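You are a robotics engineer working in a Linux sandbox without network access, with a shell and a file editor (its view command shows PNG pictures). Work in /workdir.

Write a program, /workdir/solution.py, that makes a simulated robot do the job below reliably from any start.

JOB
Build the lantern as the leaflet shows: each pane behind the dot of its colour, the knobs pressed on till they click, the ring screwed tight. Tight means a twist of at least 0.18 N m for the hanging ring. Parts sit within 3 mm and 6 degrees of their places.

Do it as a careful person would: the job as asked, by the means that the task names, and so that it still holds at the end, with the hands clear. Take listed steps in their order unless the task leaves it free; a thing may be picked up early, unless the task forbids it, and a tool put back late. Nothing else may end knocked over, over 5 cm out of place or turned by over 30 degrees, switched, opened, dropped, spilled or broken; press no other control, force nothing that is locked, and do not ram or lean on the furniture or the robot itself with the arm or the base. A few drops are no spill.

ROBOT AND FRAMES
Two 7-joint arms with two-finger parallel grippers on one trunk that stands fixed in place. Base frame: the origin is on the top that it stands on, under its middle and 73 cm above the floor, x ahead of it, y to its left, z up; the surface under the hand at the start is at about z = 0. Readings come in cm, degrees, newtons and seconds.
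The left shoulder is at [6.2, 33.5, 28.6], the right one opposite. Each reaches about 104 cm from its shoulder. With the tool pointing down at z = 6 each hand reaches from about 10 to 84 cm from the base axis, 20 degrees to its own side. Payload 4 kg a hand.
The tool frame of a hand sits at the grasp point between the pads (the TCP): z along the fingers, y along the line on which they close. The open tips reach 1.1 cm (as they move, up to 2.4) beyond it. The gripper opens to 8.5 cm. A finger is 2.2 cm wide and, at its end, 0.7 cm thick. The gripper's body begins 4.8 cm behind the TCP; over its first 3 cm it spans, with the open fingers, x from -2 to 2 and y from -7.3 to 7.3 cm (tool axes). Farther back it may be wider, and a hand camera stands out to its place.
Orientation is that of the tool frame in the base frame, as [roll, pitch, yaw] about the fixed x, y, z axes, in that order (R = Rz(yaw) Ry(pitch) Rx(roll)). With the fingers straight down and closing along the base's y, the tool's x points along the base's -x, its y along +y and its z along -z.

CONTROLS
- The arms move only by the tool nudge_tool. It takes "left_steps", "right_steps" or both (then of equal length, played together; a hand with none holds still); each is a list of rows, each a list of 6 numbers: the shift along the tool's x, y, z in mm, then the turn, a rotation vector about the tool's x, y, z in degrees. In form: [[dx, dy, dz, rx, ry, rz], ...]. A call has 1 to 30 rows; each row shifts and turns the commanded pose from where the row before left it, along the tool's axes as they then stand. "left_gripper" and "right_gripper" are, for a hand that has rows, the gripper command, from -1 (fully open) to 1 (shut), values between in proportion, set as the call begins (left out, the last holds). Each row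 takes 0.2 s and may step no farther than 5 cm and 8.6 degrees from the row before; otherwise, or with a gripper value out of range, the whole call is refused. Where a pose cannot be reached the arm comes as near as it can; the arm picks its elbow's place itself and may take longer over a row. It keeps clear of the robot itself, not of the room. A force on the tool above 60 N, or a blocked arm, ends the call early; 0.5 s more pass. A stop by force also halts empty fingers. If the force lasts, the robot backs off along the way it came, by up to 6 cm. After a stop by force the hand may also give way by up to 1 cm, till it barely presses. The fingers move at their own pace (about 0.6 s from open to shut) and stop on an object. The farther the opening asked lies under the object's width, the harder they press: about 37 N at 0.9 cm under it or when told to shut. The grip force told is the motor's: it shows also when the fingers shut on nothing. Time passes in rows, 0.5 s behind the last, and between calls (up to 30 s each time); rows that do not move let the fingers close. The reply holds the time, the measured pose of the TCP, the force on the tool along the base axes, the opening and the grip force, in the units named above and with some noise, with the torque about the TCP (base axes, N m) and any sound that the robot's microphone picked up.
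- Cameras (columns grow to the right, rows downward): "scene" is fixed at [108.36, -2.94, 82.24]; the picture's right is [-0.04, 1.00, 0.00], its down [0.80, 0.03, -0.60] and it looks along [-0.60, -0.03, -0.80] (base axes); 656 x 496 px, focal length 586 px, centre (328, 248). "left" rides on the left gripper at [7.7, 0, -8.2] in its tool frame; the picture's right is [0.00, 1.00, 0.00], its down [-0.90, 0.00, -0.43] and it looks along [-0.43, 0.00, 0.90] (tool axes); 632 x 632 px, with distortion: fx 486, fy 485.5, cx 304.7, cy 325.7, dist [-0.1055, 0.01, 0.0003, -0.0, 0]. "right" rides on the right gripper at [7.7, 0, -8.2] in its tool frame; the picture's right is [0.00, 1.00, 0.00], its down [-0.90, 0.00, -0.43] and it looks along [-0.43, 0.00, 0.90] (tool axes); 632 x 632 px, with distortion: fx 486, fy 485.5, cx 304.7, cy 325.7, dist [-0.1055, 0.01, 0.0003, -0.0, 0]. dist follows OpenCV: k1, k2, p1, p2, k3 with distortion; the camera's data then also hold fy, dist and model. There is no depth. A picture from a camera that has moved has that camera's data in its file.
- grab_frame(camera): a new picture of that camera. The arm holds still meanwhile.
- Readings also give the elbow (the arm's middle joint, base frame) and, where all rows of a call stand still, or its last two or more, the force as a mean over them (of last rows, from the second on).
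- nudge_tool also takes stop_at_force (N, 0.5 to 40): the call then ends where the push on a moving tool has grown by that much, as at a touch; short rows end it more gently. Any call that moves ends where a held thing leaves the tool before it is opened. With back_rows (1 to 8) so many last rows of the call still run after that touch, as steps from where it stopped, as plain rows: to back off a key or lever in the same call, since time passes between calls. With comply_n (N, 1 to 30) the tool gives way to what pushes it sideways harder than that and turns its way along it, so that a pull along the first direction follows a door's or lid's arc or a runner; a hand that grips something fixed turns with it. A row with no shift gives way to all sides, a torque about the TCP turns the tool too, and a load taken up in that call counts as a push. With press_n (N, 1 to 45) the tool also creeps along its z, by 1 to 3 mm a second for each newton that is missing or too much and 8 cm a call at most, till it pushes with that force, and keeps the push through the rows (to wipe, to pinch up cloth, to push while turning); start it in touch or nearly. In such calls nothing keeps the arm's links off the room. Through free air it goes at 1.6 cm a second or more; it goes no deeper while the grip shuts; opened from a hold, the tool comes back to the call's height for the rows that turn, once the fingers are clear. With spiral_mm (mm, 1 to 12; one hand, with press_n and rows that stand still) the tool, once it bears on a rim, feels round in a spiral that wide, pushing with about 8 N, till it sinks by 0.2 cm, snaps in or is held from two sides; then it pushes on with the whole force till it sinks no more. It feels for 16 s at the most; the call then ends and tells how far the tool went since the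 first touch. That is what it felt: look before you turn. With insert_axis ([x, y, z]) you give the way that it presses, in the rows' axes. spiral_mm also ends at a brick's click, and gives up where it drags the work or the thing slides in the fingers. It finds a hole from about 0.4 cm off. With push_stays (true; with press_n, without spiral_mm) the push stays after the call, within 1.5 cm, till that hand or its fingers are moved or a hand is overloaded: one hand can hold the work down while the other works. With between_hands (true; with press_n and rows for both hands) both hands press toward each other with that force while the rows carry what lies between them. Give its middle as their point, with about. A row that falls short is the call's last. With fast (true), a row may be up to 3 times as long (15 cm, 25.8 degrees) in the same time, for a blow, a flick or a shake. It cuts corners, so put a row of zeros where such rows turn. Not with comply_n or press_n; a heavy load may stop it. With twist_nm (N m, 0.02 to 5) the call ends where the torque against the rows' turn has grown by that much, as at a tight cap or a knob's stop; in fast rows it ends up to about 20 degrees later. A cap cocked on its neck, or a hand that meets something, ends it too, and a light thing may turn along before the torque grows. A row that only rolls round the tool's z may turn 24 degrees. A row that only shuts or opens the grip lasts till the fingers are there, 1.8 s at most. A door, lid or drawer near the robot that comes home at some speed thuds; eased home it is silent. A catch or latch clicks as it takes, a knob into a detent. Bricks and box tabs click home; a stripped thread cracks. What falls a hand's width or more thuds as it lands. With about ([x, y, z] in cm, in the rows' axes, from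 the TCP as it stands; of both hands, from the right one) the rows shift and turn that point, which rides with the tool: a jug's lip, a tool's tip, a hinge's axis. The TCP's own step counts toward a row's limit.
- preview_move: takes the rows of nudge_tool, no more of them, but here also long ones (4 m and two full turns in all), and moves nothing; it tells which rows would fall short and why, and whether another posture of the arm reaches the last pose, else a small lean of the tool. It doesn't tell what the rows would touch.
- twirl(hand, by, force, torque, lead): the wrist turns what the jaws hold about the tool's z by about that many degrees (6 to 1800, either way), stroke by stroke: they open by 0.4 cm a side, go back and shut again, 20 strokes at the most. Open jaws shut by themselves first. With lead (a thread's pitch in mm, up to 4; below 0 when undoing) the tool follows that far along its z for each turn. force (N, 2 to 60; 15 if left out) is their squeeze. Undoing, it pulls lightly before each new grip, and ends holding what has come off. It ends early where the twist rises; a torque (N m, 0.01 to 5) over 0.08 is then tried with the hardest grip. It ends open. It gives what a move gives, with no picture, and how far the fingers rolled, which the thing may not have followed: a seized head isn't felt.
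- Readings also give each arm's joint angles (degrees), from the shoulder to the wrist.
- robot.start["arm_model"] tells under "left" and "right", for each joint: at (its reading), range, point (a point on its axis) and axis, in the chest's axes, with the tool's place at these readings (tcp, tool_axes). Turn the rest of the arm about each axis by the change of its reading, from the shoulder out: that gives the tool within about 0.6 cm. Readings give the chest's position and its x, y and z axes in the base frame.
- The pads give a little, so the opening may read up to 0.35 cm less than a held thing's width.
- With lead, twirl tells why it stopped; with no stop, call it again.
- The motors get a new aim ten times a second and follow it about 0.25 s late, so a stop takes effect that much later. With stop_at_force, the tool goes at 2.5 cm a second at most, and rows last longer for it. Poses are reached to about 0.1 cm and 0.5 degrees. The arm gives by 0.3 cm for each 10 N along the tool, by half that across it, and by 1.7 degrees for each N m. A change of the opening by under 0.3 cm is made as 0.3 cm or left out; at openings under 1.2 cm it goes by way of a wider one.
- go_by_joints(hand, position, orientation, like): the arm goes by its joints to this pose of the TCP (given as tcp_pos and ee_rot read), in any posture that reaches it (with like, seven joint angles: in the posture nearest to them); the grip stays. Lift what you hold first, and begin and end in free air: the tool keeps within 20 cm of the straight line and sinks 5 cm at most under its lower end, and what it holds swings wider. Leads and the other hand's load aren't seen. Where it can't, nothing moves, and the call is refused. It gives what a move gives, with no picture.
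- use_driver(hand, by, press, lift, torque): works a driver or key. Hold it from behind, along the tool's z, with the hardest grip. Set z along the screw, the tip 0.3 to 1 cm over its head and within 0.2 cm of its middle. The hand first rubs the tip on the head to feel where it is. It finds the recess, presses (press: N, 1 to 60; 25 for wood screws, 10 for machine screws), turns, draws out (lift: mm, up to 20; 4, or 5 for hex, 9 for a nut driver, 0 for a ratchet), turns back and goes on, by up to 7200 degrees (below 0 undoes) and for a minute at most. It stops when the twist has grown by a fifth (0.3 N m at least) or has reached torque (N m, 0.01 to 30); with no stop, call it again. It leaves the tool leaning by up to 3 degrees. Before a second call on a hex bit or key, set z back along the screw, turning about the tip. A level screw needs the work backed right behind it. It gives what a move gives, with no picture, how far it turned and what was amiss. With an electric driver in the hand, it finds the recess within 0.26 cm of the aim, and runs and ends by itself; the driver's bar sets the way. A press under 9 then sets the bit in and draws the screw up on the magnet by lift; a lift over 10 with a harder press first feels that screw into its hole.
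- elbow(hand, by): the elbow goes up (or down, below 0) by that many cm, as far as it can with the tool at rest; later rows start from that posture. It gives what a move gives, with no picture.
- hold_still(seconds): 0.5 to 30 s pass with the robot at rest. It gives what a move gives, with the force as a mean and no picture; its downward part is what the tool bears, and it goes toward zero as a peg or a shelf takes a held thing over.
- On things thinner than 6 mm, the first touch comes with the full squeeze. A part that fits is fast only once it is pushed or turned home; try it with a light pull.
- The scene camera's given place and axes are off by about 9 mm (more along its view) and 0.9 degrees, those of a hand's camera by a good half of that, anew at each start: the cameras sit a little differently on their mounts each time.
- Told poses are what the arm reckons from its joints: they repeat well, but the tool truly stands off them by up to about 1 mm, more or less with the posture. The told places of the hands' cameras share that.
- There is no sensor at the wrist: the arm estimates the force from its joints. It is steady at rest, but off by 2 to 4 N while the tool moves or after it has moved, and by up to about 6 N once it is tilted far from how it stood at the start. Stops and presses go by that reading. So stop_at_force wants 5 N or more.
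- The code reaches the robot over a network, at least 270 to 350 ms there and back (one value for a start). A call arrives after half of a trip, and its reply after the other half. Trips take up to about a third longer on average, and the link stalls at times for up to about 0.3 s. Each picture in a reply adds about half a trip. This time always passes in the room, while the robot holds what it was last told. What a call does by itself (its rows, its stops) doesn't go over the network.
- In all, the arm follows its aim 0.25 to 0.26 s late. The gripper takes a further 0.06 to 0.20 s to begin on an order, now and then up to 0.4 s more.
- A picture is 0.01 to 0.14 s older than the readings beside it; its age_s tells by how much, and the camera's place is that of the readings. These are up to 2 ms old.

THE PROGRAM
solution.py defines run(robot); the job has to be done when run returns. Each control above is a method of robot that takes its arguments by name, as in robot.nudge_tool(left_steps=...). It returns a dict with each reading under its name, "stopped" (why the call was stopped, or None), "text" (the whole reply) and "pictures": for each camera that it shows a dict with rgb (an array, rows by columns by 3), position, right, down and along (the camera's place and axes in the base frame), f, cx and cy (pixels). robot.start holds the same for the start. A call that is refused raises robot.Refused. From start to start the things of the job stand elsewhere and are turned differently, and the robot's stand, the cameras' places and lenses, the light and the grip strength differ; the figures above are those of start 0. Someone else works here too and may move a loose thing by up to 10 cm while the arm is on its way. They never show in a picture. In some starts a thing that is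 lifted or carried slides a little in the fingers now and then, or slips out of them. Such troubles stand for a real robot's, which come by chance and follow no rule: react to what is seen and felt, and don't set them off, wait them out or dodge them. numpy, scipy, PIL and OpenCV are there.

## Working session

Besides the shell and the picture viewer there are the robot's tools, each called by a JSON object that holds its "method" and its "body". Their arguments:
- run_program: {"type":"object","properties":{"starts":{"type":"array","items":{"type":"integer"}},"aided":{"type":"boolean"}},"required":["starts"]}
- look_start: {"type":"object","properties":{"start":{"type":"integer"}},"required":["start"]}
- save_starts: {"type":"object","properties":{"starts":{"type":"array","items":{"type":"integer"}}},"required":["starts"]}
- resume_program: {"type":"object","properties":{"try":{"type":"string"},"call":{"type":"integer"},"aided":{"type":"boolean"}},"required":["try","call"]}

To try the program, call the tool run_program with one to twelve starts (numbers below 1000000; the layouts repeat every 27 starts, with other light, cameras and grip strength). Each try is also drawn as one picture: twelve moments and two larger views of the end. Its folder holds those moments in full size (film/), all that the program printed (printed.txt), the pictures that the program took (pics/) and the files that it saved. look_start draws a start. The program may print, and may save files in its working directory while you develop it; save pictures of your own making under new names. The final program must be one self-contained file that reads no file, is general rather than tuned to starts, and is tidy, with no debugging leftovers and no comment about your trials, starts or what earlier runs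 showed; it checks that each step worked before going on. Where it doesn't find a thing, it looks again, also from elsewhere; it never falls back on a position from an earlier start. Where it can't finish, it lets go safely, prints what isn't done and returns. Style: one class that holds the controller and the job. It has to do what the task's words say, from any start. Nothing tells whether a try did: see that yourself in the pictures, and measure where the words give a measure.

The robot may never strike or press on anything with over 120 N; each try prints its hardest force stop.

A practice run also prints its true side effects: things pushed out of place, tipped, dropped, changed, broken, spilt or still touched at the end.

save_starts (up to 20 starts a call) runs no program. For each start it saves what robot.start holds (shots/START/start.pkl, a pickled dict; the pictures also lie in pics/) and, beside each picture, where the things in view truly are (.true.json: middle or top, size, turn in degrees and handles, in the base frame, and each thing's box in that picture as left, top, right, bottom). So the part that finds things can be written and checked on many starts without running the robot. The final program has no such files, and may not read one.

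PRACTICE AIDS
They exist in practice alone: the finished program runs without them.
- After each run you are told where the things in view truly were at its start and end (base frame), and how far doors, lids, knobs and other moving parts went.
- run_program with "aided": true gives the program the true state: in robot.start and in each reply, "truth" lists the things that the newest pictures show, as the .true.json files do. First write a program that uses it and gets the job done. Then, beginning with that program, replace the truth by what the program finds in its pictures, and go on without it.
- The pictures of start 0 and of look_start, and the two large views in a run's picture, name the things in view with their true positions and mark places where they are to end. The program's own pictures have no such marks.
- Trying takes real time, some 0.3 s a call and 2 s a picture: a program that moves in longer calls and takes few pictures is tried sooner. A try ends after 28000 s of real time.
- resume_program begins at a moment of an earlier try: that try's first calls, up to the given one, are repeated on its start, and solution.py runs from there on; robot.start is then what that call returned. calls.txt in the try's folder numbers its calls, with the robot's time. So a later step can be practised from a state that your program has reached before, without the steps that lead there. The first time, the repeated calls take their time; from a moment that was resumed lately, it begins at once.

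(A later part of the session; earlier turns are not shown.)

```bash
cd /workdir && cat src/a_geometry.py src/c_arm.py
```

```text
"""Builds the stained-glass lantern of the leaflet with a two-armed robot.

Every part is described by a few convex pieces. Their outlines are fitted to the pictures of the
hand cameras to find the part on the table, in the fingers and on its seat; the same pieces keep the
hands clear of the room. Lengths are in cm, angles in degrees, poses are 4 x 4 matrices.
"""
import functools
import itertools
import math
from types import SimpleNamespace

import cv2
import numpy as np
from scipy import ndimage
from scipy.spatial import ConvexHull
from scipy.spatial.transform import Rotation

X, Y, Z = np.eye(3)
HANDS = ('left', 'right')
OTHER = {'left': 'right', 'right': 'left'}


# ---------------------------------------------------------------- poses

def shift(offset):
    pose = np.eye(4)
    pose[:3, 3] = offset
    return pose


def turn(axis, degrees=1.0):
    """Rotation by the vector axis * degrees."""
    pose = np.eye(4)
    pose[:3, :3] = cv2.Rodrigues(np.asarray(axis, float) * math.radians(degrees))[0]
    return pose


def pose_of(origin, y, z):
    """The pose at origin with this z axis and a y axis as near to y as can be."""
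    z = unit(z)
    y = unit(y - z * (z @ y))
    pose = shift(origin)
    pose[:3, :3] = np.column_stack([np.cross(y, z), y, z])
    return pose


def moved(pose, offset, rotation=(0, 0, 0)):
    """The pose, shifted and turned about its own origin, both along the base axes."""
    result = turn(rotation) @ pose
    result[:3, 3] = pose[:3, 3] + offset
    return result


def inverse(pose):
    return np.linalg.inv(pose)


def carry(pose, points):
    return np.asarray(points, float) @ pose[:3, :3].T + pose[:3, 3]


def difference(start, goal):
    """Shift and rotation vector from one pose to another, along the base axes."""
    rotation = np.degrees(cv2.Rodrigues(goal[:3, :3] @ start[:3, :3].T)[0][:, 0])
    return goal[:3, 3] - start[:3, 3], rotation


def distance(a, b):
    return float(np.linalg.norm(a[:3, 3] - b[:3, 3]))


def unit(vector):
    return np.asarray(vector, float) / np.linalg.norm(vector)


def heading(degrees):
    return np.array([math.cos(math.radians(degrees)), math.sin(math.radians(degrees)), 0.0])


def bearing(vector):
    return math.degrees(math.atan2(vector[1], vector[0]))


def angle(a, b):
    return math.degrees(math.acos(np.clip(unit(a) @ unit(b), -1, 1)))


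def tilt(pose):
    return angle(pose[:3, 2], Z)


def levelled(pose, height):
    """The pose, set upright at this height."""
    return shift([*pose[:2, 3], height]) @ turn(Z, bearing(pose[:3, 0]))


def between(start, goal, share):
    offset, rotation = difference(start, goal)
    return moved(start, offset * share, rotation * share)


# ---------------------------------------------------------------- shapes

def circle(radius, height, sides=24):
    return np.array([radius * heading(360 * i / sides) + height * Z for i in range(sides)])


def lathe(*profile, sides=24):
    """A convex solid of revolution from (radius, height) pairs."""
    return np.vstack([circle(radius, height, sides) for radius, height in profile])


def box(xs, ys, zs):
    return np.array(list(itertools.product(xs, ys, zs)), float)


def around(points, count, first=0.0):
    """Copies of a piece, spread evenly round the z axis."""
    return [carry(turn(Z, first + 360 * i / count), points) for i in range(count)]


def hoop(section, count):
    """Convex segments of a ring about z whose cross-section is given as (radius, height) pairs."""
    half = 180 / count
    stretch = 1 + math.radians(half) ** 2 / 3
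    return around([r * stretch * heading(a) + h * Z for r, h in section for a in (-half, half)], count)


def solid(pieces):
    """The faces of convex pieces: rows of outward normal and offset, and each piece's first row."""
    faces = [np.unique(ConvexHull(piece).equations.round(4), axis=0) for piece in pieces]
    return np.vstack(faces), np.cumsum([0] + [len(f) for f in faces[:-1]])


def depth_outside(body, points):
    """About how far each point lies outside a solid; below zero within it."""
    faces, firsts = body
    return np.maximum.reduceat(points @ faces[:, :3].T + faces[:, 3], firsts, axis=1).min(axis=1)


def behind(body, eye, points):
    """Which points a solid hides from the eye."""
    faces, firsts = body
    start = faces[:, :3] @ eye + faces[:, 3]
    rate = (points - eye) @ faces[:, :3].T + 1e-9
    crossing = -start / rate
    enters = np.maximum.reduceat(np.where(rate < 0, crossing, 0), firsts, axis=1)
    leaves = np.minimum.reduceat(np.where(rate > 0, crossing, 0.99), firsts, axis=1)
    return (enters < np.minimum(leaves, 0.99)).any(axis=1)


def skin(pieces, spacing=0.9):
    """Points that cover the surface of convex pieces."""
    points = []
    for piece in pieces:
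        for a, b, c in piece[ConvexHull(piece).simplices]:
            n = math.ceil(max(np.linalg.norm([b - a, c - a, c - b], axis=1)) / spacing)
            i, j = np.nonzero(np.add.outer(np.arange(n + 1), np.arange(n + 1)) <= n)
            points.append(a + np.outer(i, b - a) / n + np.outer(j, c - a) / n)
    points = np.vstack(points)
    return points[np.unique(np.round(points / (0.6 * spacing)), axis=0, return_index=True)[1]]


def shape(bulk, spacing=0.9):
    """Something that hides and obstructs, made of convex pieces."""
    return SimpleNamespace(bulk=bulk, corners=np.vstack(bulk), body=solid(bulk), skin=skin(bulk, spacing))


def model(name, looks, bulk, core, rests, opaque=False, holder=None, spacing=0.9, **details):
    """A kind of thing.

    looks: (material, convex piece) pairs whose outline is looked for; bulk: its coarse shape, which
    hides some of that outline if opaque; core: (material, point) pairs that a search tests; rests:
    the poses it may lie in; holder: the shape of what it may stand in.
    """
    ends = np.cumsum([0] + [len(piece) for _, piece in looks])
    return SimpleNamespace(
        name=name, points=np.vstack([piece for _, piece in looks]), core=core, rests=rests, opaque=opaque,
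        holder=holder,
        pieces=[(material, a, b) for (material, _), a, b in zip(looks, ends, ends[1:])],
        **vars(shape(bulk, spacing)), **details)


def made_of(material, pieces):
    return [(material, np.asarray(piece, float)) for piece in pieces]


def spun(pose, span, step):
    return [turn(Z, yaw) @ pose for yaw in np.arange(0, span, step)]


def on_side(height, slope=0.0):
    """Poses of a thing that lies on its side with its origin at this height."""
    return spun(shift(height * Z) @ turn(X, 90 + slope), 360, 20)


def along_axis(*heights):
    return [height * Z for height in heights]


def grip(height, closing, width, cover, lying=False, low=False, early=0.0):
    """A way to hold a part.

    height: where on its axis; closing: along which of its axes (None: any way across); width: how wide
    it is there; cover: how far the finger tips pass that point; lying: it only serves for a part that
    lies; low: the tips go right down to the table; early: how high over its seat the part is let go.
    """
    return SimpleNamespace(height=height, closing=closing, width=width, cover=cover, lying=lying or low, low=low,
                           early=early)


UPRIGHT = [np.eye(4)]
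BOARD = 0.8
FLOOR, POST_TOP, COLLAR, EAVES, PIN_TOP = 1.8, 12.6, 13.8, 13.88, 15.2
PIN_CIRCLE, DOT_CIRCLE, GROOVE = 8.1, 7.7, 6.13
COLOURS = ('red', 'gold', 'green', 'blue')
PEG = lathe((0.38, FLOOR), (0.38, 3.3), (0.28, 3.4), sides=12)
PINS = (around(lathe((0.6, 13.4), (0.6, COLLAR), sides=12) + PIN_CIRCLE * X, 4, 45)
        + around(lathe((0.22, COLLAR), (0.22, 15.05), (0.14, PIN_TOP), sides=8) + PIN_CIRCLE * X, 4, 45))
DOTS = list(zip(COLOURS * 2, around(circle(0.63, FLOOR + 0.05, 16) + DOT_CIRCLE * X, 8, 22.5)))
FRAME = model(
    'frame', DOTS + made_of('gold', PINS + [PEG]),
    [lathe((9.4, 0), (9.4, FLOOR), sides=8)]
    + around(box((5.95, 7.05), (-0.8, 0.8), (FLOOR, POST_TOP)), 8)
    + around(lathe((0.35, FLOOR), (0.35, 13.4), (0.2, PIN_TOP), sides=4) + PIN_CIRCLE * X, 4, 45),
    [(colour, dot.mean(axis=0)) for colour, dot in DOTS] + made_of('gold', around([PIN_CIRCLE, 0, COLLAR], 4, 45)),
    spun(np.eye(4), 180, 3), opaque=True, symmetry=180)

CANDLESTICK = model(
    'candlestick',
    made_of('gold', [lathe((1.9, 0), (1.9, 0.4)), lathe((0.88, 0.4), (0.88, 1.8), (0.55, 2.6)),
                     lathe((0.55, 2.6), (0.85, 3.45), (0.55, 4.3)), lathe((0.55, 4.3), (1.0, 4.8)),
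                     lathe((1.9, 4.8), (1.9, 5.2)), lathe((1.33, 5.2), (1.33, 7.5))]),
    [lathe((1.9, 0), (1.9, 0.4), sides=8), lathe((0.85, 0.4), (0.85, 4.8), sides=6),
     lathe((1.9, 4.8), (1.9, 5.2), sides=8), lathe((1.33, 5.2), (1.33, 7.5), sides=8)],
    made_of('gold', [*along_axis(1, 2, 3.5, 5, 6, 7), *circle(1.3, 0.3, 6), *circle(1.3, 5, 6), *circle(0.8, 7, 6)]),
    UPRIGHT + on_side(1.9), symmetry=0,
    grips=[grip(6.85, None, 2.66, 1.2), grip(2.9, None, 1.75, 0.9)])

PAN = model(
    'drip pan', made_of('steel', hoop([(2.8, 1.1), (2.45, 1.1), (1.42, 0.25)], 20)),
    [lathe((2.8, 0), (2.8, 1.1), sides=10)], made_of('steel', circle(2.1, 0.7, 12)),
    UPRIGHT, symmetry=0, grips=[grip(0.65, None, 5.6, 0.45)])

CANDLE = model(
    'candle', made_of('wax', [lathe((1.0, 0), (1.0, 4.65))]),
    [lathe((1.0, 0), (1.0, 5.0), sides=8)],
    made_of('wax', [*circle(0.5, 1.4, 3), *circle(0.5, 2.5, 3), *circle(0.5, 3.5, 3), *circle(0.5, 4.5, 3)]),
    UPRIGHT + on_side(1.0), holder=shape([lathe((1.6, 0), (1.6, 1.3), sides=8)]), symmetry=0,
    grips=[grip(3.9, None, 2.0, 0.8), grip(2.5, None, 2.0, 0.8)])

HOLDER = shape([box((-2.9, 2.9), (-1.0, 1.0), (0, 2.0))])
SHEET = box((-2.2, 2.2), (-0.15, 0.15), (0, 12))
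UPSIDE_DOWN = shift(12 * Z) @ turn(X, 180)
PANES = {colour: model(
    f'{colour} pane'.replace('gold', 'yellow'), made_of(colour, [SHEET]), [SHEET],
    made_of(colour, box((-1.7, 0, 1.7), (0,), (3, 6, 9, 10.5, 11.6))),
    spun(np.eye(4), 180, 10) + on_side(0.15), holder=HOLDER, symmetry=180,
    grips=[grip(11.0, Y, 0.3, 0.8)] + [grip(10.8, X, 4.4, 0.1, low=True, early=early) for early in (4.5, 6.5)])
    for colour in COLOURS}

STAR = [shift([4.39, 0, 1.7]) @ turn(Y, 42) @ turn(Z, 45 * i) for i in range(4)]
STARS = [piece for pose in STAR
         for piece in around(carry(pose, [0.85 * X, 0.41 * Y, -0.85 * X, -0.41 * Y]), 8, 22.5)]
STUD = lathe((0.29, 6.2), (0.29, 8.25), (0.2, 8.4), sides=12)
SHELL = [lathe((7.35, 0), (7.35, 0.3), sides=8), lathe((6.1, 0.3), (2.3, 3.4), sides=8),
         lathe((2.6, 3.4), (2.6, 3.8), sides=8)]
ROOF = model(
    'roof', made_of('gold', STARS + [STUD]) + made_of('steel', SHELL + [lathe((1.55, 3.8), (1.55, 6.2))] + around(
        lathe((0.9, 0), (0.9, 0.3), sides=16) + PIN_CIRCLE * X, 4, 45)),
    SHELL + [lathe((1.55, 3.8), (1.55, 6.2), sides=8), lathe((0.3, 6.2), (0.3, 8.4), sides=4)]
    + around(lathe((0.9, 0), (0.9, 0.3), sides=6) + PIN_CIRCLE * X, 4, 45),
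    made_of('gold', around([4.39, 0, 1.7], 8, 22.5) + along_axis(7.3))
    + made_of('steel', around([6.3, 0, 0.3], 8, 22.5) + around([8.6, 0, 0.3], 4, 45) + around([7.6, 0, 0.3], 4, 45)),
    spun(np.eye(4), 90, 5), opaque=True, spacing=0.5, symmetry=90, grips=[grip(5.2, None, 3.1, 1.0)])

KNOB = model(
    'knob', made_of('gold', [lathe((0.75, 0), (0.75, 1.2), (0.6, 1.6), (0.33, 1.95), (0.05, 2.15))]),
    [lathe((0.75, 0), (0.75, 1.3), (0.2, 2.1), sides=6)],
    made_of('gold', [*circle(0.5, 0.3, 4), *circle(0.5, 1.1, 4), *along_axis(1.8)]),
    UPRIGHT + on_side(0.75), symmetry=0,
    grips=[grip(height, None, 1.5, 0.55, early=0.25) for height in (0.95, 1.15)]
    + [grip(1.07, Z, 2.15, 0.55, lying=True)])

TOOTH = [[r, y, 1.0] for r in (1.75, 2.05) for y in (-0.42, 0.42)] + [[1.75, 0, 1.7], [2.05, 0, 1.7]]
CROWN = model(
    'crown', made_of('gold', hoop([(1.65, 0), (2.12, 0), (2.12, 1), (1.65, 1)], 16) + around(TOOTH, 12)),
    hoop([(1.65, 0), (2.0, 0), (2.0, 1.5), (1.65, 1.5)], 8), made_of('gold', circle(1.9, 0.8, 12)),
    spun(np.eye(4), 30, 10), symmetry=0, grips=[grip(0.65, None, 4.24, 0.45)])

HOOD = model(
    'smoke hood', made_of('copper', [lathe((2.6, 0), (2.6, 0.6), (0.35, 1.2))]),
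    [lathe((2.6, 0), (2.6, 0.6), (0.4, 1.2), sides=10)], made_of('copper', [*circle(2.1, 0.6, 8), *circle(1, 0.8, 4)]),
    UPRIGHT, symmetry=0, grips=[grip(0.4, None, 5.2, 0.28)])

NUT = (0.88, 0), (0.88, 1.05), (0.45, 1.5)
LOOP = shift(2.7 * Z) @ turn(X, 90)
RING = model(
    'ring', made_of('gold', [lathe(*NUT)] + [
        carry(LOOP, piece) for piece in hoop([(1.2 + x, y) for x, y, _ in circle(0.28, 0, 8)], 12)]),
    [lathe(*NUT, sides=8), carry(LOOP, lathe((1.46, -0.22), (1.46, 0.22), sides=8))],
    made_of('gold', [*circle(0.5, 0.3, 4), *circle(0.5, 1.0, 4), *carry(LOOP, circle(1.2, 0, 10))]),
    spun(np.eye(4), 180, 20) + on_side(1.06, 11), symmetry=180,
    grips=[grip(3.1, Y, 0.55, 1.0), grip(2.7, X, 2.92, 0.07, low=True)])


def nearest_alike(kind, pose, reference):
    """Of the poses in which a thing looks the same, the one that is turned least from a reference."""
    spin = bearing(reference[:3, 0] @ pose[:3, :3])
    return pose @ turn(Z, kind.symmetry * round(spin / kind.symmetry) if kind.symmetry else spin)


def seat(step, kind, pose, host=None, depth=2.0, caught=0.8, toll=0.0):
    """A place for a part: the leaflet's step, what goes there, its pose in the frame, onto what it
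    slides, from how high, from which height on it can no longer fall off, and what speaks against it."""
    return SimpleNamespace(step=step, kind=kind, pose=pose, host=host, depth=depth, caught=caught, toll=toll)


SEATS = [
    seat(2, CANDLESTICK, shift(FLOOR * Z), FRAME, 1.6, 0.8),
    seat(3, PAN, shift((FLOOR + 5.25) * Z), CANDLESTICK, 2.25, 1.4),
    seat(4, CANDLE, shift((FLOOR + 6.0) * Z), CANDLESTICK, 1.5, 0.9),
    *[seat(5, PANES[colour], turn(Z, 22.5 + 45 * i) @ shift([GROOVE, 0, FLOOR]) @ turn(Z, 90), FRAME,
           POST_TOP - FLOOR, 7.0) for i, colour in enumerate(COLOURS * 2)],
    seat(6, ROOF, shift(EAVES * Z), FRAME, PIN_TOP - EAVES, 0.65),
    *[seat(7, KNOB, shift(PIN_CIRCLE * heading(45 + 90 * i) + (EAVES + 0.3) * Z), FRAME, 1.05, 0.7) for i in range(4)],
    seat(8, CROWN, shift((EAVES + 3.8) * Z), ROOF, 2.4, 1.4),
    seat(9, HOOD, shift((EAVES + 6.2) * Z), ROOF, 2.2, 1.3),
    seat(10, RING, shift((EAVES + 7.45) * Z), ROOF, 1.0, 1.3)]


# ---------------------------------------------------------------- the arm

WRIST, LINK_RADIUS = 31.0, 6.5
STILL = [0.0] * 6
LOWEST_JOINTS = np.array([-165, -120, -170, 14, -170, 12, -165])
HIGHEST_JOINTS = np.array([165, 120, 170, 141, 170, 113, 165])


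def read_arm(start, hand):
    """An arm's joint axes in the base frame, and which way its last joint rolls the tool."""
    told = start['arm_model'][hand]
    chest = pose_of(start['chest position'], *np.array(start['chest axes'], float)[1:])
    points = carry(chest, told['point'])
    return SimpleNamespace(
        at=told['at'], points=points, axes=[unit(chest[:3, :3] @ axis) for axis in told['axis']],
        shoulder=np.array([*points[0, :2], points[1, 2]]), floor=np.zeros(GRID.shape[:2]),
        spin=np.sign(np.dot(told['axis'][6], told['tool_axes'][2])),
        tool=chest @ pose_of(told['tcp'], *np.array(told['tool_axes'], float)[1:]))


def forward(arm, joints):
    """The tool's pose at these joint angles, with each joint's axis and a point on it."""
    pose, axes, points = np.eye(4), [], []
    for axis, point, at, joint in zip(arm.axes, arm.points, arm.at, joints):
        axes.append(pose[:3, :3] @ axis)
        points.append(carry(pose, point))
        step = turn(axis, joint - at)
        step[:3, 3] = point - step[:3, :3] @ point
        pose = pose @ step
    return pose @ arm.tool, np.array(axes), np.array(points)


def wrist_from_shoulder(arm, tool):
    return tool[:3, 3] - WRIST * tool[:3, 2] - arm.shoulder


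def spare(joints):
    return np.minimum(joints - LOWEST_JOINTS, HIGHEST_JOINTS - joints)


def links_clear(arm, points):
    """Whether the upper arm and the forearm stay above the arm's floor, given the points of its joints."""
    links = np.vstack([np.linspace(arm.shoulder, points[3], 8)[2:], np.linspace(points[3], points[5], 6)])
    return bool(np.all(links[:, 2] > arm.floor[cells(links)]))


def solve(arm, tool):
    """Joint angles with the elbow up that reach a tool pose, all but the last within limits and with the
    links clear of the room; or None."""
    wrist = wrist_from_shoulder(arm, tool)
    if not 22 < np.linalg.norm(wrist) < 74:
        return None
    joints = np.array([np.sign(arm.axes[0][2]) * bearing(wrist), 30, 0, 80, 0, 70, 0])
    pose, axes, _ = forward(arm, joints)
    joints[6] = bearing(tool[:3, 0] @ pose[:3, :3]) * np.sign(axes[6] @ pose[:3, 2])
    used = [0, 1, 3, 4, 5, 6]
    for _ in range(25):
        pose, axes, points = forward(arm, joints)
        offset, rotation = difference(pose, tool)
        error = np.concatenate([offset, 20 * np.radians(rotation)])
        if np.abs(error).max() < 0.05:
            joints = (joints + 180) % 360 - 180
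            return joints if spare(joints)[:6].min() > 0 and links_clear(arm, points) else None
        slopes = np.hstack([np.cross(axes, pose[:3, 3] - points), 20 * axes])[used]
        step = np.degrees(np.linalg.solve(slopes @ slopes.T + np.eye(6), slopes @ error))
        joints[used] += step * min(1, 30 / np.abs(step).max())
    return None


def strain(arm, tool):
    """How near to its limits the arm comes at a tool pose: 0 when at ease, infinite out of reach."""
    joints = solve(arm, tool)
    if joints is None or spare(joints).min() < 0:
        return math.inf
    return float(np.sum(ramp(spare(joints), 25, 0) ** 2))


def rows_between(start, goal, pace, swing=6.0):
    """Rows for nudge_tool that lead straight from one tool pose to another and come to rest there."""
    offset, rotation = difference(start, goal)
    count = math.ceil(max(np.linalg.norm(offset) / pace, np.linalg.norm(rotation) / swing, 1))
    axes = [between(start, goal, i / count)[:3, :3] for i in range(count)]
    return [(np.concatenate([10 * offset @ a, rotation @ a]) / count).tolist() for a in axes] + [STILL]


def rolls(degrees, step):
    """Rows for nudge_tool that turn the tool about its own axis and come to rest."""
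    count = math.ceil(abs(degrees) / step)
    return [[0.0] * 5 + [float(degrees / count)]] * count + [STILL] * 2


def gap(thing, pose, points):
    """The least distance, up to 3 cm, between a shape at a pose and some points."""
    local = carry(inverse(pose), points)
    near = np.all((local > thing.corners.min(axis=0) - 3) & (local < thing.corners.max(axis=0) + 3), axis=1)
    return float(depth_outside(thing.body, local[near]).min(initial=3.0))


def headroom(thing, pose, heights):
    """How far a shape at a pose stays above a height map."""
    points = carry(pose, np.vstack([thing.skin, thing.corners]))
    return float(np.min(points[:, 2] - heights[cells(points)]))


def backed(tool, length):
    return tool @ shift(-length * Z)


def raised(pose, height):
    return moved(pose, height * Z)


def stands(pose):
    return tilt(pose) < 40
```

```bash
cd /workdir && cat src/b_vision.py; cat dev/mk.py dev/debug.py; cat tmp/lg.sh
```

```text
# ---------------------------------------------------------------- the hand

OPEN = 8.5
CAMERA_MOUNT = pose_of([7.7, 0, -8.2], np.array([-0.9, 0, -0.43]), [-0.43, 0, 0.9])


def finger_reach(width):
    """How far the finger tips pass the TCP at this opening."""
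    return math.sqrt(5.75 ** 2 - (width / 2 - 0.55) ** 2) - 3.32


@functools.lru_cache(maxsize=None)
def hand_shape(millimetres):
    inner, tip = millimetres / 20, finger_reach(millimetres / 10)
    finger = [box((-1.1, 1.1), (inner, inner + 0.75), (tip - 3.8, tip)),
              np.vstack([box((-0.8, 0.8), (inner + 0.5, inner + 1.2), (tip - 1.2,)),
                         box((-1.3, 1.3), (inner + 0.1, inner + 1.6), (tip - 4.0,))]),
              np.vstack([box((-1.95, 1.95), (inner, inner + 1.6), (tip - 4.4,)), box((-1.95, 1.95), (0.8, 3.8), (-9.0,))]),
              np.vstack([box((-1.35, 1.35), (inner, inner + 1.6), (tip - 4.0,)),
                         box((-1.35, 1.35), (inner + 3.3,), (tip - 4.8, tip - 6.0)),
                         box((-1.35, 1.35), (0.8, 6.8), (-9.0,))])]
    front = finger + [piece * [1, -1, 1] for piece in finger] + [box((-3.2, 3.2), (-3.0, 3.0), (-9.0, -6.2))]
    back = [lathe((4.9, -9.0), (4.9, -36.0), sides=8), box((3.0, 10.4), (-2.8, 2.8), (-13.5, -7.2))]
    return SimpleNamespace(**vars(shape(front + back, 3.0)), front=shape(front, 3.0), tips=np.vstack(front[0:8:4]))


def gripper(width):
    """The hand in its tool frame at an opening: fingers, links and body in front, then wrist and camera."""
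    return hand_shape(round(10 * float(np.clip(width, 0, OPEN))))


# ---------------------------------------------------------------- pictures

TABLE_TINT = np.array([0.875, 1.0, 0.9], np.float32)
CELL = 0.4
GRID = np.stack(np.meshgrid(np.arange(0, 100, CELL), np.arange(-76, 64, CELL), [0.0], indexing='ij'), axis=-1)[:, :, 0]
MATERIALS = {
    'gold': lambda warm, yellow, light: ramp(yellow - warm / 3, 0.17, 0.32) * band(warm, 0.04, 0.42, 0.1),
    'red': lambda warm, yellow, light: ramp(warm - yellow, 0.04, 0.22) * ramp(warm, 0.12, 0.25),
    'green': lambda warm, yellow, light: ramp(yellow - 0.8 * warm, 0.23, 0.42) * ramp(warm, 0.18, 0.06),
    'blue': lambda warm, yellow, light: ramp(yellow, 0.0, -0.17),
    'copper': lambda warm, yellow, light: ramp(warm, 0.26, 0.36) * band(yellow, 0.1, 0.28, 0.07),
    'wax': lambda warm, yellow, light: (
        band(warm, 0.0, 0.11, 0.06) * band(yellow, 0.1, 0.21, 0.04) * ramp(light, 0.4, 0.6)),
    'steel': lambda warm, yellow, light: (
        band(warm, -0.04, 0.04, 0.06) * ramp(yellow, 0.12, 0.06) * ramp(light, 0.3, 0.6)),
    'table': lambda warm, yellow, light: (
        band(warm, -0.17, -0.09, 0.04) * band(yellow, 0.06, 0.15, 0.04) * ramp(light, 0.4, 0.6)),
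    'wood': lambda warm, yellow, light: (
        band(warm, 0.17, 0.3, 0.04) * band(yellow, 0.1, 0.22, 0.05) * ramp(light, 0.8, 0.65)),
    'paper': lambda warm, yellow, light: (
        band(warm, -0.03, 0.06, 0.04) * band(yellow, -0.03, 0.06, 0.04) * ramp(light, 0.55, 0.8)),
}


def ramp(values, zero, one):
    return np.clip((values - zero) / (one - zero), 0, 1)


def band(values, low, high, soft):
    return ramp(values, low - soft, low) * ramp(values, high + soft, high)


def table_colour(rgb):
    """The mean colour of the mint table top in a picture, or None if little of it shows."""
    pixels = cv2.blur(rgb, (5, 5))[::4, ::4].reshape(-1, 3).astype(np.float32) + 1
    red, blue = pixels[:, 0] / pixels[:, 1], pixels[:, 2] / pixels[:, 1]
    mint = (red > 0.76) & (red < 0.945) & (blue > 0.76) & (blue < 1.0) & (pixels[:, 1] > 95)
    return np.median(pixels[mint], axis=0) if mint.mean() > 0.08 else None


def likeness(view, material):
    """For each pixel, from 0 to 1, how much it looks like a material."""
    if material not in view.maps:
        r, g, b = cv2.split(cv2.GaussianBlur(view.rgb.astype(np.float32), (3, 3), 0.6) * view.gain)
        top = np.maximum(np.maximum(r, g), b) + 0.04
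        view.maps[material] = MATERIALS[material]((r - g) / top, (g - b) / top, g).astype(np.float32)
    return view.maps[material]


def project(view, points, camera=None):
    """Base-frame points in pixels of an ideal lens, counted from the picture's centre."""
    camera = view.camera if camera is None else camera
    local = (points - camera[:3, 3]) @ camera[:3, :3]
    return view.focus * local[..., :2] / np.maximum(local[..., 2:], 0.5)


def to_pixels(view, ideal):
    k1, k2, p1, p2, _ = view.distortion
    x, y = np.moveaxis(ideal / view.focus, -1, 0)
    r2 = np.minimum(x * x + y * y, 2.0)
    scale = 1 + k1 * r2 + k2 * r2 * r2
    bent = [x * scale + 2 * p1 * x * y + p2 * (r2 + 2 * x * x), y * scale + p1 * (r2 + 2 * y * y) + 2 * p2 * x * y]
    return (np.stack(bent, axis=-1) * view.focus + view.centre).astype(np.float32)


def sample(image, pixels):
    """The image's values at a 2-D array of pixel places; zero outside it."""
    return cv2.remap(image, pixels, None, cv2.INTER_LINEAR)


def uncovered(view, screens):
    """Where a picture shows none of these (shape, pose) pairs."""
    free = np.ones(view.rgb.shape[:2], np.uint8)
    for thing, pose in screens + view.screens:
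        for piece in thing.bulk:
            pixels = to_pixels(view, project(view, carry(pose, piece))).clip(-3000, 3000)
            cv2.fillConvexPoly(free, cv2.convexHull(pixels.round().astype(np.int32)), 0)
    return cv2.erode(free, np.ones((7, 7))).astype(np.float32)


def outline(view, kind, pose, spacing=3.0):
    """Points of a thing's outline in a picture: in its own frame, with normals and materials."""
    ideal = project(view, carry(pose, kind.points)).clip(-2000, 2000)
    corner = np.clip(ideal.min(axis=0), -450, 450) - 4
    size = (np.clip(ideal.max(axis=0), -450, 450) + 5 - corner).astype(int)
    ideal = (ideal - corner).astype(np.float32)
    materials = list(dict.fromkeys(material for material, _, _ in kind.pieces))
    masks = np.zeros((len(materials), size[1] * 2, size[0] * 2), np.uint8)
    edges = []
    for material, first, last in kind.pieces:
        hull = cv2.convexHull(ideal[first:last], returnPoints=False)[:, 0] + first
        cv2.fillConvexPoly(masks[materials.index(material)], (ideal[hull] * 32).astype(np.int32), 1, shift=4)
        edges += zip(hull, [*hull[1:], hull[0]], itertools.repeat(materials.index(material)))
    a, b, numbers = np.array(edges).T
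    step = ideal[b] - ideal[a]
    length = np.minimum(np.linalg.norm(step, axis=1), 1000)
    ends = np.cumsum(length)
    places = np.arange(spacing / 2, ends[-1], spacing)
    edge = np.searchsorted(ends, places)
    share = 1 - (ends[edge] - places)[:, None] / length[edge, None]
    normals = step[edge, ::-1] * [1, -1] / np.linalg.norm(step[edge], axis=1)[:, None]
    column, row = np.round(2 * (ideal[a[edge]] + share * step[edge] + 1.2 * normals)).astype(int).T
    keep = (column >= 0) & (row >= 0) & (column < masks.shape[2]) & (row < masks.shape[1])
    keep[keep] = masks[numbers[edge][keep], row[keep], column[keep]] == 0
    points = kind.points[a[edge]] * (1 - share) + kind.points[b[edge]] * share
    return points[keep], normals[keep], np.array(materials)[numbers[edge][keep]]


def match_edges(view, kind, pose, reach, screens):
    """Looks across a thing's expected outline, up to reach cm, for the edge of its material."""
    points, normals, materials = outline(view, kind, pose)
    world = carry(pose, points)
    ideal = project(view, world)
    pixels = to_pixels(view, ideal)
    keep = np.all((pixels > 6) & (pixels < np.array(view.rgb.shape[1::-1]) - 7), axis=1)
    for thing, place in screens + view.screens + [(kind, pose)] * kind.opaque:
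        local = inverse(place)
        keep[keep] = ~behind(thing.body, carry(local, view.camera[:3, 3]), carry(local, world[keep]))
    points, normals, materials, ideal = points[keep], normals[keep], materials[keep], ideal[keep]
    zoom = view.focus[0] / distance(view.camera, pose)
    reach = int(np.clip(round(reach * zoom), 3, 24))
    offsets = np.arange(-reach - 3, reach + 4.0)
    profiles = np.zeros((len(points), len(offsets)), np.float32)
    lines = to_pixels(view, ideal[:, None] + normals[:, None] * offsets[:, None])
    for material in set(materials):
        profiles[materials == material] = sample(likeness(view, material), lines[materials == material])
    fall = ndimage.correlate1d(profiles, np.array([0.4, 0.6, 0, -0.6, -0.4]), axis=1)[:, 2:-2]
    best = np.argmax(fall[:, 1:-1] * (1 - 0.4 * np.abs(offsets[3:-3]) / (reach + 1)), axis=1)
    before, peak, after = (fall[np.arange(len(best)), best + i] for i in range(3))
    offset = best - reach + np.clip((after - before) / (2 * np.maximum(2 * peak - before - after, 1e-3)), -0.5, 0.5)
    weight = ramp(peak, 0.15, 0.45)
    return SimpleNamespace(view=view, points=points, normals=normals, reach=reach, weight=weight,
                           found=ideal + normals * offset[:, None],
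                           borne=weight * ramp(np.abs(offset) / max(1, 0.04 * zoom), 2.5, 1.2))


def misfit(match, pose, camera=None):
    """How many pixels the outline at a pose lies off the matched edges."""
    return np.sum((project(match.view, carry(pose, match.points), camera) - match.found) * match.normals, axis=1)


def robust_fit(errors, weights, values, slack, scale):
    """Gauss-Newton steps that shrink errors(values), heed outliers little and keep values near zero."""
    for _ in range(3):
        error = errors(values)
        slopes = np.column_stack([(errors(values + 0.01 * e) - error) / 0.01 for e in np.eye(len(values))])
        weighted = slopes.T * (0.3 * weights / (1 + (error / scale) ** 2) ** 2)
        stiffness = np.diag(1 / np.square(slack))
        values = values - np.linalg.solve(weighted @ slopes + stiffness, weighted @ error + stiffness @ values)
    return values


def agreement(views, kind, pose, screens, reach=0.12):
    """The share of a thing's visible outline that the pictures bear out."""
    borne = np.concatenate([match_edges(view, kind, pose, reach, screens).borne for view in views])
    return float(borne.sum() / (len(borne) + 8))


def fit(views, kind, pose, slack, screens, hinge=None, reach=0.7):
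    """Fits a thing's pose to pictures. slack: how far it may well shift along and turn about the axes
    of hinge. A seventh unknown takes up by how many pixels the pictures swell its outline."""
    hinge = shift(pose[:3, 3]) if hinge is None else hinge
    local = inverse(hinge) @ pose

    def posed(values):
        return hinge @ shift(values[:3]) @ turn(values[3:6]) @ local

    values = np.zeros(7)
    for span in np.geomspace(reach, 0.1, 5):
        matches = [match_edges(view, kind, posed(values), span, screens) for view in views]
        values = robust_fit(
            lambda v: np.concatenate([misfit(match, posed(v)) for match in matches]) + v[6],
            np.concatenate([match.weight for match in matches]), values, (*slack, 0.7),
            np.concatenate([np.full(len(match.weight), 0.5 * match.reach) for match in matches]))
    return posed(values), agreement(views, kind, posed(values), screens)


def window(centre, radius):
    """The part of the grid round a point."""
    return GRID[np.abs(GRID[:, 0, 0] - centre[0]) < radius][:, np.abs(GRID[0, :, 1] - centre[1]) < radius]


def cells(points):
    """The grid cells under points."""
    index = np.round((np.asarray(points)[..., :2] - GRID[0, 0, :2]) / CELL).astype(int)
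    return tuple(np.moveaxis(np.clip(index, 0, np.array(GRID.shape[:2]) - 1), -1, 0))


def disc(radius):
    size = 2 * round(radius / CELL) + 1
    return cv2.getStructuringElement(cv2.MORPH_ELLIPSE, (size, size))


def layers(views, grid, screens):
    """Returns layer(material, level): a map that tells for each cell of a grid, at the height
    level * CELL, how much the pictures agree on that material there."""
    masks = [uncovered(view, screens) for view in views]

    @functools.lru_cache(maxsize=None)
    def layer(material, level):
        pixels = [to_pixels(view, project(view, grid + level * CELL * Z)) for view in views]
        seen = [sample(mask, places) for mask, places in zip(masks, pixels)]
        votes = sum(sample(likeness(view, material), p) * s for view, p, s in zip(views, pixels, seen))
        return votes / np.maximum(sum(seen), min(2, len(views)))
    return layer


def guesses(layer, grid, kind, region, supports):
    """Poses within a region of a grid where a thing's core points lie in its materials, best first."""
    found = []
    for rest, support in itertools.product(kind.rests, supports):
        score = np.zeros(region.shape, np.float32)
        for material, point in kind.core:
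            i, j, level = np.round((carry(rest, point) + support * Z) / CELL).astype(int)
            score += np.roll(layer(material, level), (-i, -j), axis=(0, 1))
        score = (cv2.GaussianBlur(score, (3, 3), 0.6) - 0.7 * cv2.blur(score, (15, 15))) * region / len(kind.core)
        for _ in range(3 if len(kind.rests) > 3 else 8):
            i, j = np.unravel_index(np.argmax(score), score.shape)
            found.append((score[i, j], shift(grid[i, j] + support * Z) @ rest))
            score[max(i - 5, 0):i + 6, max(j - 5, 0):j + 6] = 0
    return [pose for score, pose in sorted(found, key=lambda f: -f[0]) if score > 0.1]


def with_holder(kind, pose, screens):
    """The screens, and the holder that may hide the foot of a standing thing."""
    return screens + [(kind.holder, pose)] * bool(kind.holder and stands(pose))


def settled(kind, pose):
    """The nearest pose in which a thing rests on the table or on a board."""
    rest = min(kind.rests, key=lambda rest: abs(tilt(rest) - tilt(pose)))
    axis, middle = 0 if stands(rest) else 2, kind.corners.mean(axis=0)
    rest = turn(Z, bearing(pose[:3, axis]) - bearing(rest[:3, axis])) @ rest
    offset = carry(pose, middle) - carry(rest, middle)
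    return moved(rest, [*offset[:2], BOARD if offset[2] > BOARD / 2 else 0.0])


def fit_at_rest(views, kind, pose, screens, reach=0.7):
    """Fits a loose thing, taking it to rest on the table or a board unless it clearly does not."""
    screens = with_holder(kind, pose, screens)
    slack = (1, 1, 0.5, 10, 10, 20) if len(views) > 1 else (1, 1, 0.02, 0.2, 0.2, 20)
    pose, quality = fit(views, kind, pose, slack, screens, reach=reach)
    rest = settled(kind, pose)
    if abs(tilt(rest) - tilt(pose)) < 15 and distance(rest, pose) < 0.9:
        rest, borne = fit(views, kind, rest, (1, 1, 0.03, 0.01, 0.01, 20), screens, reach=0.3)
        if borne > quality - 0.06:
            return rest, borne
    return pose, quality


def detect(views, kind, grid, region, screens, supports=(0.0, BOARD)):
    """The pose within a region of a grid at which a thing best explains the pictures, and how well."""
    poses = guesses(layers(views, grid, screens), grid, kind, region, supports)[:40]
    poses.sort(key=lambda pose: -agreement(views, kind, pose, with_holder(kind, pose, screens), 0.3))
    fits = [fit_at_rest(views, kind, pose, screens) for pose in poses[:5]]
    return max(fits, key=lambda found: found[1], default=(None, 0.0))


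def blobs(mask, least_area):
    """The connected patches of a grid mask that cover at least this many square cm."""
    labels, count = ndimage.label(mask)
    return [labels == i for i in range(1, count + 1) if np.sum(labels == i) * CELL ** 2 >= least_area]


def hull_of(mask):
    filled = np.zeros(mask.shape, np.uint8)
    if mask.any():
        cv2.fillConvexPoly(filled, cv2.convexHull(cv2.findNonZero(mask.astype(np.uint8))), 1)
    return filled > 0


def opened(mask, radius):
    return cv2.morphologyEx(mask.astype(np.uint8), cv2.MORPH_OPEN, disc(radius)) > 0


def leaflet_heights(points):
    """How high the leaflet stands over the points of its footprint: it rises from the long side that
    faces away from the robot."""
    outward = max((heading(yaw) for yaw in range(-90, 90, 2)),
                  key=lambda way: np.sum(points @ way > np.max(points @ way) - 2.5))
    return np.minimum(3 + 1.5 * (np.max(points @ outward) - points @ outward), 26)


def chart(views, screens):
    """Maps the table: its extent, where it is bare, and how high boards and bulky things stand on it."""
    layer = layers(views, GRID, screens)
    nothing = np.zeros(GRID.shape[:2], bool)
    bare = layer('table', 0) > 0.3
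    top = hull_of(functools.reduce(np.logical_or, blobs(opened(bare, 0.8), 120), nothing))
    wood = cv2.blur(layer('wood', 2), (5, 5)) > 0.4
    boards = functools.reduce(np.logical_or, map(hull_of, blobs(opened(wood & top, 1.2), 150)), nothing)
    taken = nothing.copy()
    for thing, pose in screens:
        under = nothing.copy()
        under[cells(carry(pose, thing.corners))] = True
        taken |= hull_of(under)
    heights = BOARD * cv2.erode(boards.astype(np.uint8), disc(1.0))
    for patch in blobs(opened(top & ~bare & ~boards & ~taken, 3.0), 280):
        patch = hull_of(patch)
        heights[patch] = leaflet_heights(GRID[patch]) if layer('paper', 0)[patch].mean() > 0.2 else 12.0
    return SimpleNamespace(top=top, bare=bare & top, heights=heights)
"""mk.py [final] [-v] [-s statefile] [-e experiment.py]"""
import sys,glob,base64
a=sys.argv[1:]
src=''.join(open(f).read() for f in sorted(glob.glob('/workdir/src/*.py')))
if 'final' not in a:
    src+=open('/workdir/dev/debug.py').read()
    src+=f"VERBOSE = {'-v' in a}\n"
    st=base64.b64encode(open(a[a.index('-s')+1],'rb').read()).decode() if '-s' in a else ''
    src+=f"STATE = {st!r}\n"
    if '-e' in a: src+=open(a[a.index('-e')+1]).read()
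compile(src,'solution.py','exec')
open('/workdir/solution.py','w').write(src)


# ================================================================ DEV ONLY
import pickle, time, traceback, base64, zlib
KINDS = {k.name: k for k in [FRAME, CANDLESTICK, PAN, CANDLE, ROOF, KNOB, CROWN, HOOD, RING, *PANES.values()]}
def desc(T): return 'None' if T is None else f"({T[0,3]:.2f} {T[1,3]:.2f} {T[2,3]:.2f} tilt {tilt(T):.1f} yaw {bearing(T[:3,0]):.1f} ax {bearing(T[:3,2]):.0f})"
DBG = SimpleNamespace(n=0, depth=0, fits=[], views={}, b=None, t0=time.time(), quiet=0)
_print = print
LOGF = open('log.txt', 'w')
def say(*a): _print(f'[{DBG.n}]' + ' ' * DBG.depth, *a, flush=True, file=LOGF)
def print(*a): say('PRINT', *a); _print(f'[{DBG.n}]', str(a[0])[:110] if 'Trace' not in str(a[0]) else a[0])
def pack_screens(ss): return [(s.name if hasattr(s, 'name') else None, p) for s, p in ss]
_fit = fit
def fit(views, kind, pose, slack, screens, hinge=None, reach=0.7):
    r = _fit(views, kind, pose, slack, screens, hinge, reach); axes = np.eye(3) if hinge is None else hinge[:3, :3]
    DBG.fits.append(dict(n=DBG.n, views=[(v.n, v.camera) for v in views], kind=kind.name, pose=pose, slack=slack, screens=pack_screens(screens), hinge=hinge, reach=reach, out=r[0], q=r[1]))
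    if not DBG.quiet:
        o, a = difference(pose, r[0])
        say(f'fit#{len(DBG.fits)-1} {kind.name} v{[v.n for v in views]} q {r[1]:.2f} d {(o @ axes).round(2)} {(a @ axes).round(1)} -> {desc(r[0])}')
    return r
class Spy:
    def __init__(s, robot): s.r = robot; s.start = robot.start; s.Refused = robot.Refused
    def __getattr__(s, k):
        def f(**a):
            try: r = getattr(s.r, k)(**a)
            except s.Refused as e: say('REFUSED', k, str(e)[:150]); raise
            DBG.n += 1
            b = DBG.b
            if k != 'grab_frame' and b.hand and (r['stopped'] or DBG.verbose):
                h = b.hand
                say(k, {x: y for x, y in a.items() if not x.endswith('steps') and x not in ('like', 'position', 'orientation')}, 't', r['time_s'], r[h + '_tcp_pos'], r[h + '_ee_rot'], 'F', r[h + '_ft_force'], 'T', r[h + '_wrist_torque'], 'w', r[h + '_grip_width'], (r['stopped'] or '').replace('the force on the tool changed by as much as was asked', 'FORCE').split('; the commanded pose now lies')[0][:250])
            if k != 'grab_frame':
                extra = [l for l in r['text'].split('\n') if l and not l.startswith(('time_s', 'left_', 'right_', 'chest', 'stopped', 'truth', 'left joints', 'right joints', 'hardest press', 'stops so far'))]
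                if extra: say('TEXT', ' | '.join(extra)[:400])
            return r
        return f
def _wrap(name, quiet=False):
    g = getattr(LanternBuilder, name)
    def f(self, *a, **k):
        tag = ' '.join(x.kind.name for x in a if hasattr(x, 'kind'))
        if name == 'install': checkpoint(self, tag)
        n0 = len(DBG.fits); t = time.process_time(); DBG.depth += 1; DBG.quiet += quiet
        try: r = g(self, *a, **k)
        finally: DBG.depth -= 1; DBG.quiet -= quiet
        x = ''
        if name in ('spot', 'sits'): x = f'{r} {desc(a[0].pose)} q {max([f["q"] for f in DBG.fits[n0:] if f["kind"] == a[0].kind.name], default=0):.2f}'
        if name == 'sits': x += f' views {len(a[1])} off {(a[0].pose - self.place_of(a[0].goal))[:3, 3].round(2)}'
        if name == 'twist_borne': x = f'{r:.2f}'
        if name == 'push_home': x = f'clicked {self.clicked}'
        if name == 'plan': x = r and f'cost {r.cost:.2f} {r.hand} h {r.way.height} hold {r.hold[:3, 3].round(2)} axis {r.hold[:3, 2].round(2)}'
        if name == 'calibrate': x = f'{self.hand} {np.round(np.concatenate(difference(np.eye(4), self.mounts[self.hand])), 2)} {desc(self.frame.pose)}'
        if name == 'sight_frame': x = f'{desc(r[0])} {r[1]:.2f}'
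        if name == 'slide_on': x = f'short {(self.tool[:3, 3] - a[1][:3, 3]).round(2)}'
        if name == 'take': x = f'width {self.width} hold {self.load.hold[:3, 3].round(2)}'
        if name in ('track', 'check_hold'): x = r
        say(f'= {name} {tag} {x} [{time.process_time() - t:.1f}s cpu, sim {self.reading["time_s"]}, real {time.time() - DBG.t0:.0f}]')
        return r
    setattr(LanternBuilder, name, f)
for _n in ('spot', 'calibrate', 'find_frame'): _wrap(_n, True)
for _n in ('plan', 'take', 'slide_on', 'sits', 'install', 'set_down', 'search', 'let_go', 'find_lantern', 'survey', 'aim', 'twist_borne', 'push_home', 'screw_tight'): _wrap(_n)
_look = LanternBuilder.look
def look(self, camera=None):
    v = _look(self, camera); v.n = DBG.n
    DBG.views[v.n] = {**{k: x for k, x in vars(v).items() if k not in ('rgb', 'maps', 'screens')}, 'tool': self.tool, 'width': self.width}
    return v
LanternBuilder.look = look
def state_of(b):
    def thing(p): return {**vars(p), 'kind': p.kind.name, **{k: next((i for i, s in enumerate(SEATS) if s is getattr(p, k, None)), None) for k in ('seat', 'goal')}}
    d = {k: v for k, v in vars(b).items() if k not in ('robot', 'reading', 'frame', 'parts', 'load')}
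    return dict(d=d, frame=thing(b.frame), parts=[thing(p) for p in b.parts], n=DBG.n)
def restore(b, st):
    def thing(d): return SimpleNamespace(**{**d, 'kind': KINDS[d['kind']], **{k: None if d[k] is None else SEATS[d[k]] for k in ('seat', 'goal')}})
    vars(b).update(st['d']); b.frame = thing(st['frame']); b.parts = [thing(p) for p in st['parts']]; b.load = None
def checkpoint(b, tag):
    say('CHECKPOINT', tag)
    open(f'state_{DBG.n}.z', 'wb').write(zlib.compress(pickle.dumps(state_of(b))))
def run(robot):
    DBG.verbose = VERBOSE
    if STATE:
        st = pickle.loads(zlib.decompress(base64.b64decode(STATE)))
        b = LanternBuilder.__new__(LanternBuilder); b.robot, b.reading = Spy(robot), robot.start; restore(b, st); DBG.n = st['n']
        b.survey = lambda: None
    else:
        b = LanternBuilder(Spy(robot))
    DBG.b = b
    try:
        EXPERIMENT(b) if EXPERIMENT else b.run()
    except Exception:
        print(traceback.format_exc())
    finally:
        pickle.dump(dict(fits=DBG.fits, views=DBG.views, table=b.table), open('log.pkl', 'wb'))
EXPERIMENT = None
np.set_printoptions(suppress=True)
#!/bin/bash
# lg.sh run from to [grep]
awk -F'[][]' -v a=$2 -v b=$3 '$2>=a && $2<=b' /workdir/runs/$1*/log.txt | grep -v "so far" | grep -E "${4:-.}" | sed -E "s/'insert_axis': \[[^]]*\]//; s/nudge_tool/n/; s/go_by_joints \{[^}]*\}/GO/; s/'stop_at_force'/sf/; s/(_gripper': -?[01]\.[0-9]{2})[0-9]*/\1/; s/\[[0-9.]+s cpu.*//; s/ +/ /g; s/, / /g" | cut -c1-${W:-170}
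```

```bash
cd /workdir && sed -n 284,298p src/d_job.py; ls runs | tail -15; for r in 28 29 39 43; do echo "== $r"; W=130 tmp/lg.sh 015_start$r 0 2000 '= twist_borne|= push_home|PRINT|snap|crack|thud'; done
```

```text
        pose, quality = max((fit([view], FRAME, pose, (1, 1, 1, 1, 1, 5), []) for pose in poses),
                            key=lambda found: found[1], default=(None, 0.0))
        return (nearest_alike(FRAME, pose, self.frame.pose) if self.frame and quality else pose), quality

    def find_frame(self, views):
        self.frame = None
        pose, quality = max(map(self.sight_frame, views), key=lambda found: found[1], default=(None, 0.0))
        if quality < SURE:
            raise RuntimeError('the frame is nowhere to be seen')
        self.frame = SimpleNamespace(kind=FRAME, pose=levelled(pose, 0), seat=None)

    def spot(self, part, views, grid):
        """Looks for a loose part in pictures; tells whether it shows."""
        region = (self.table.top & (self.table.heights < 2))[cells(grid)]
        pose, quality = detect(views, part.kind, grid, region, self.screens(part))
014_start6
014_start7
014_start9
015_start27
015_start28
015_start29
015_start30
015_start33
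015_start35
015_start36
015_start37
015_start39
015_start43
015_start51
015_start53
== 28
[436] TEXT heard: snap
[437] = push_home knob clicked True 
[473] = push_home knob clicked False 
[486] = push_home knob clicked False 
[528] TEXT heard: snap
[528] = push_home knob clicked True 
[562] TEXT heard: snap
[563] = push_home knob clicked True 
[641] TEXT heard: thud
[645] PRINT ring: it has not caught the thread
[649] PRINT ring: it does not sit right
[678] PRINT ring: the fingers missed it
[683] PRINT ring: it is not where it was seen before
[823] = twist_borne 0.33 
[830] = twist_borne 0.46 
[835] PRINT Not sure: a knob did not click.
[835] PRINT All parts are fitted.
== 29
[374] PRINT knob: there is no room to put it down
[415] TEXT heard: snap
[416] = push_home knob clicked True 
[450] TEXT heard: snap
[450] = push_home knob clicked True 
[483] TEXT heard: snap
[484] = push_home knob clicked True 
[516] TEXT heard: snap
[517] = push_home knob clicked True 
[650] = twist_borne 0.32 
[659] = twist_borne 0.49 
[664] PRINT All parts are fitted.
== 39
[394] TEXT heard: snap
[394] = push_home knob clicked True 
[428] TEXT heard: snap
[428] = push_home knob clicked True 
[461] TEXT heard: snap
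[462] = push_home knob clicked True 
[495] TEXT heard: snap
[496] = push_home knob clicked True 
[564] PRINT ring: the fingers missed it
[569] PRINT ring: it is not where it was seen before
[598] PRINT ring: the fingers missed it
[612] PRINT ring: the fingers met something
[721] = twist_borne 0.36 
[732] = twist_borne 0.61 
[737] PRINT All parts are fitted.
== 43
[115] PRINT candlestick: a move was cut short: stopped in row 4 (left hand): the held thing left the tool; the commanded pose is n
[436] PRINT roof: its seat cannot be reached
[551] TEXT heard: snap
[551] = push_home knob clicked True 
[587] TEXT heard: snap
[587] = push_home knob clicked True 
[626] TEXT heard: snap
[626] = push_home knob clicked True 
[660] TEXT heard: snap
[661] = push_home knob clicked True 
[803] = twist_borne 0.50 
[812] = twist_borne 0.62 
[817] PRINT All parts are fitted.
```

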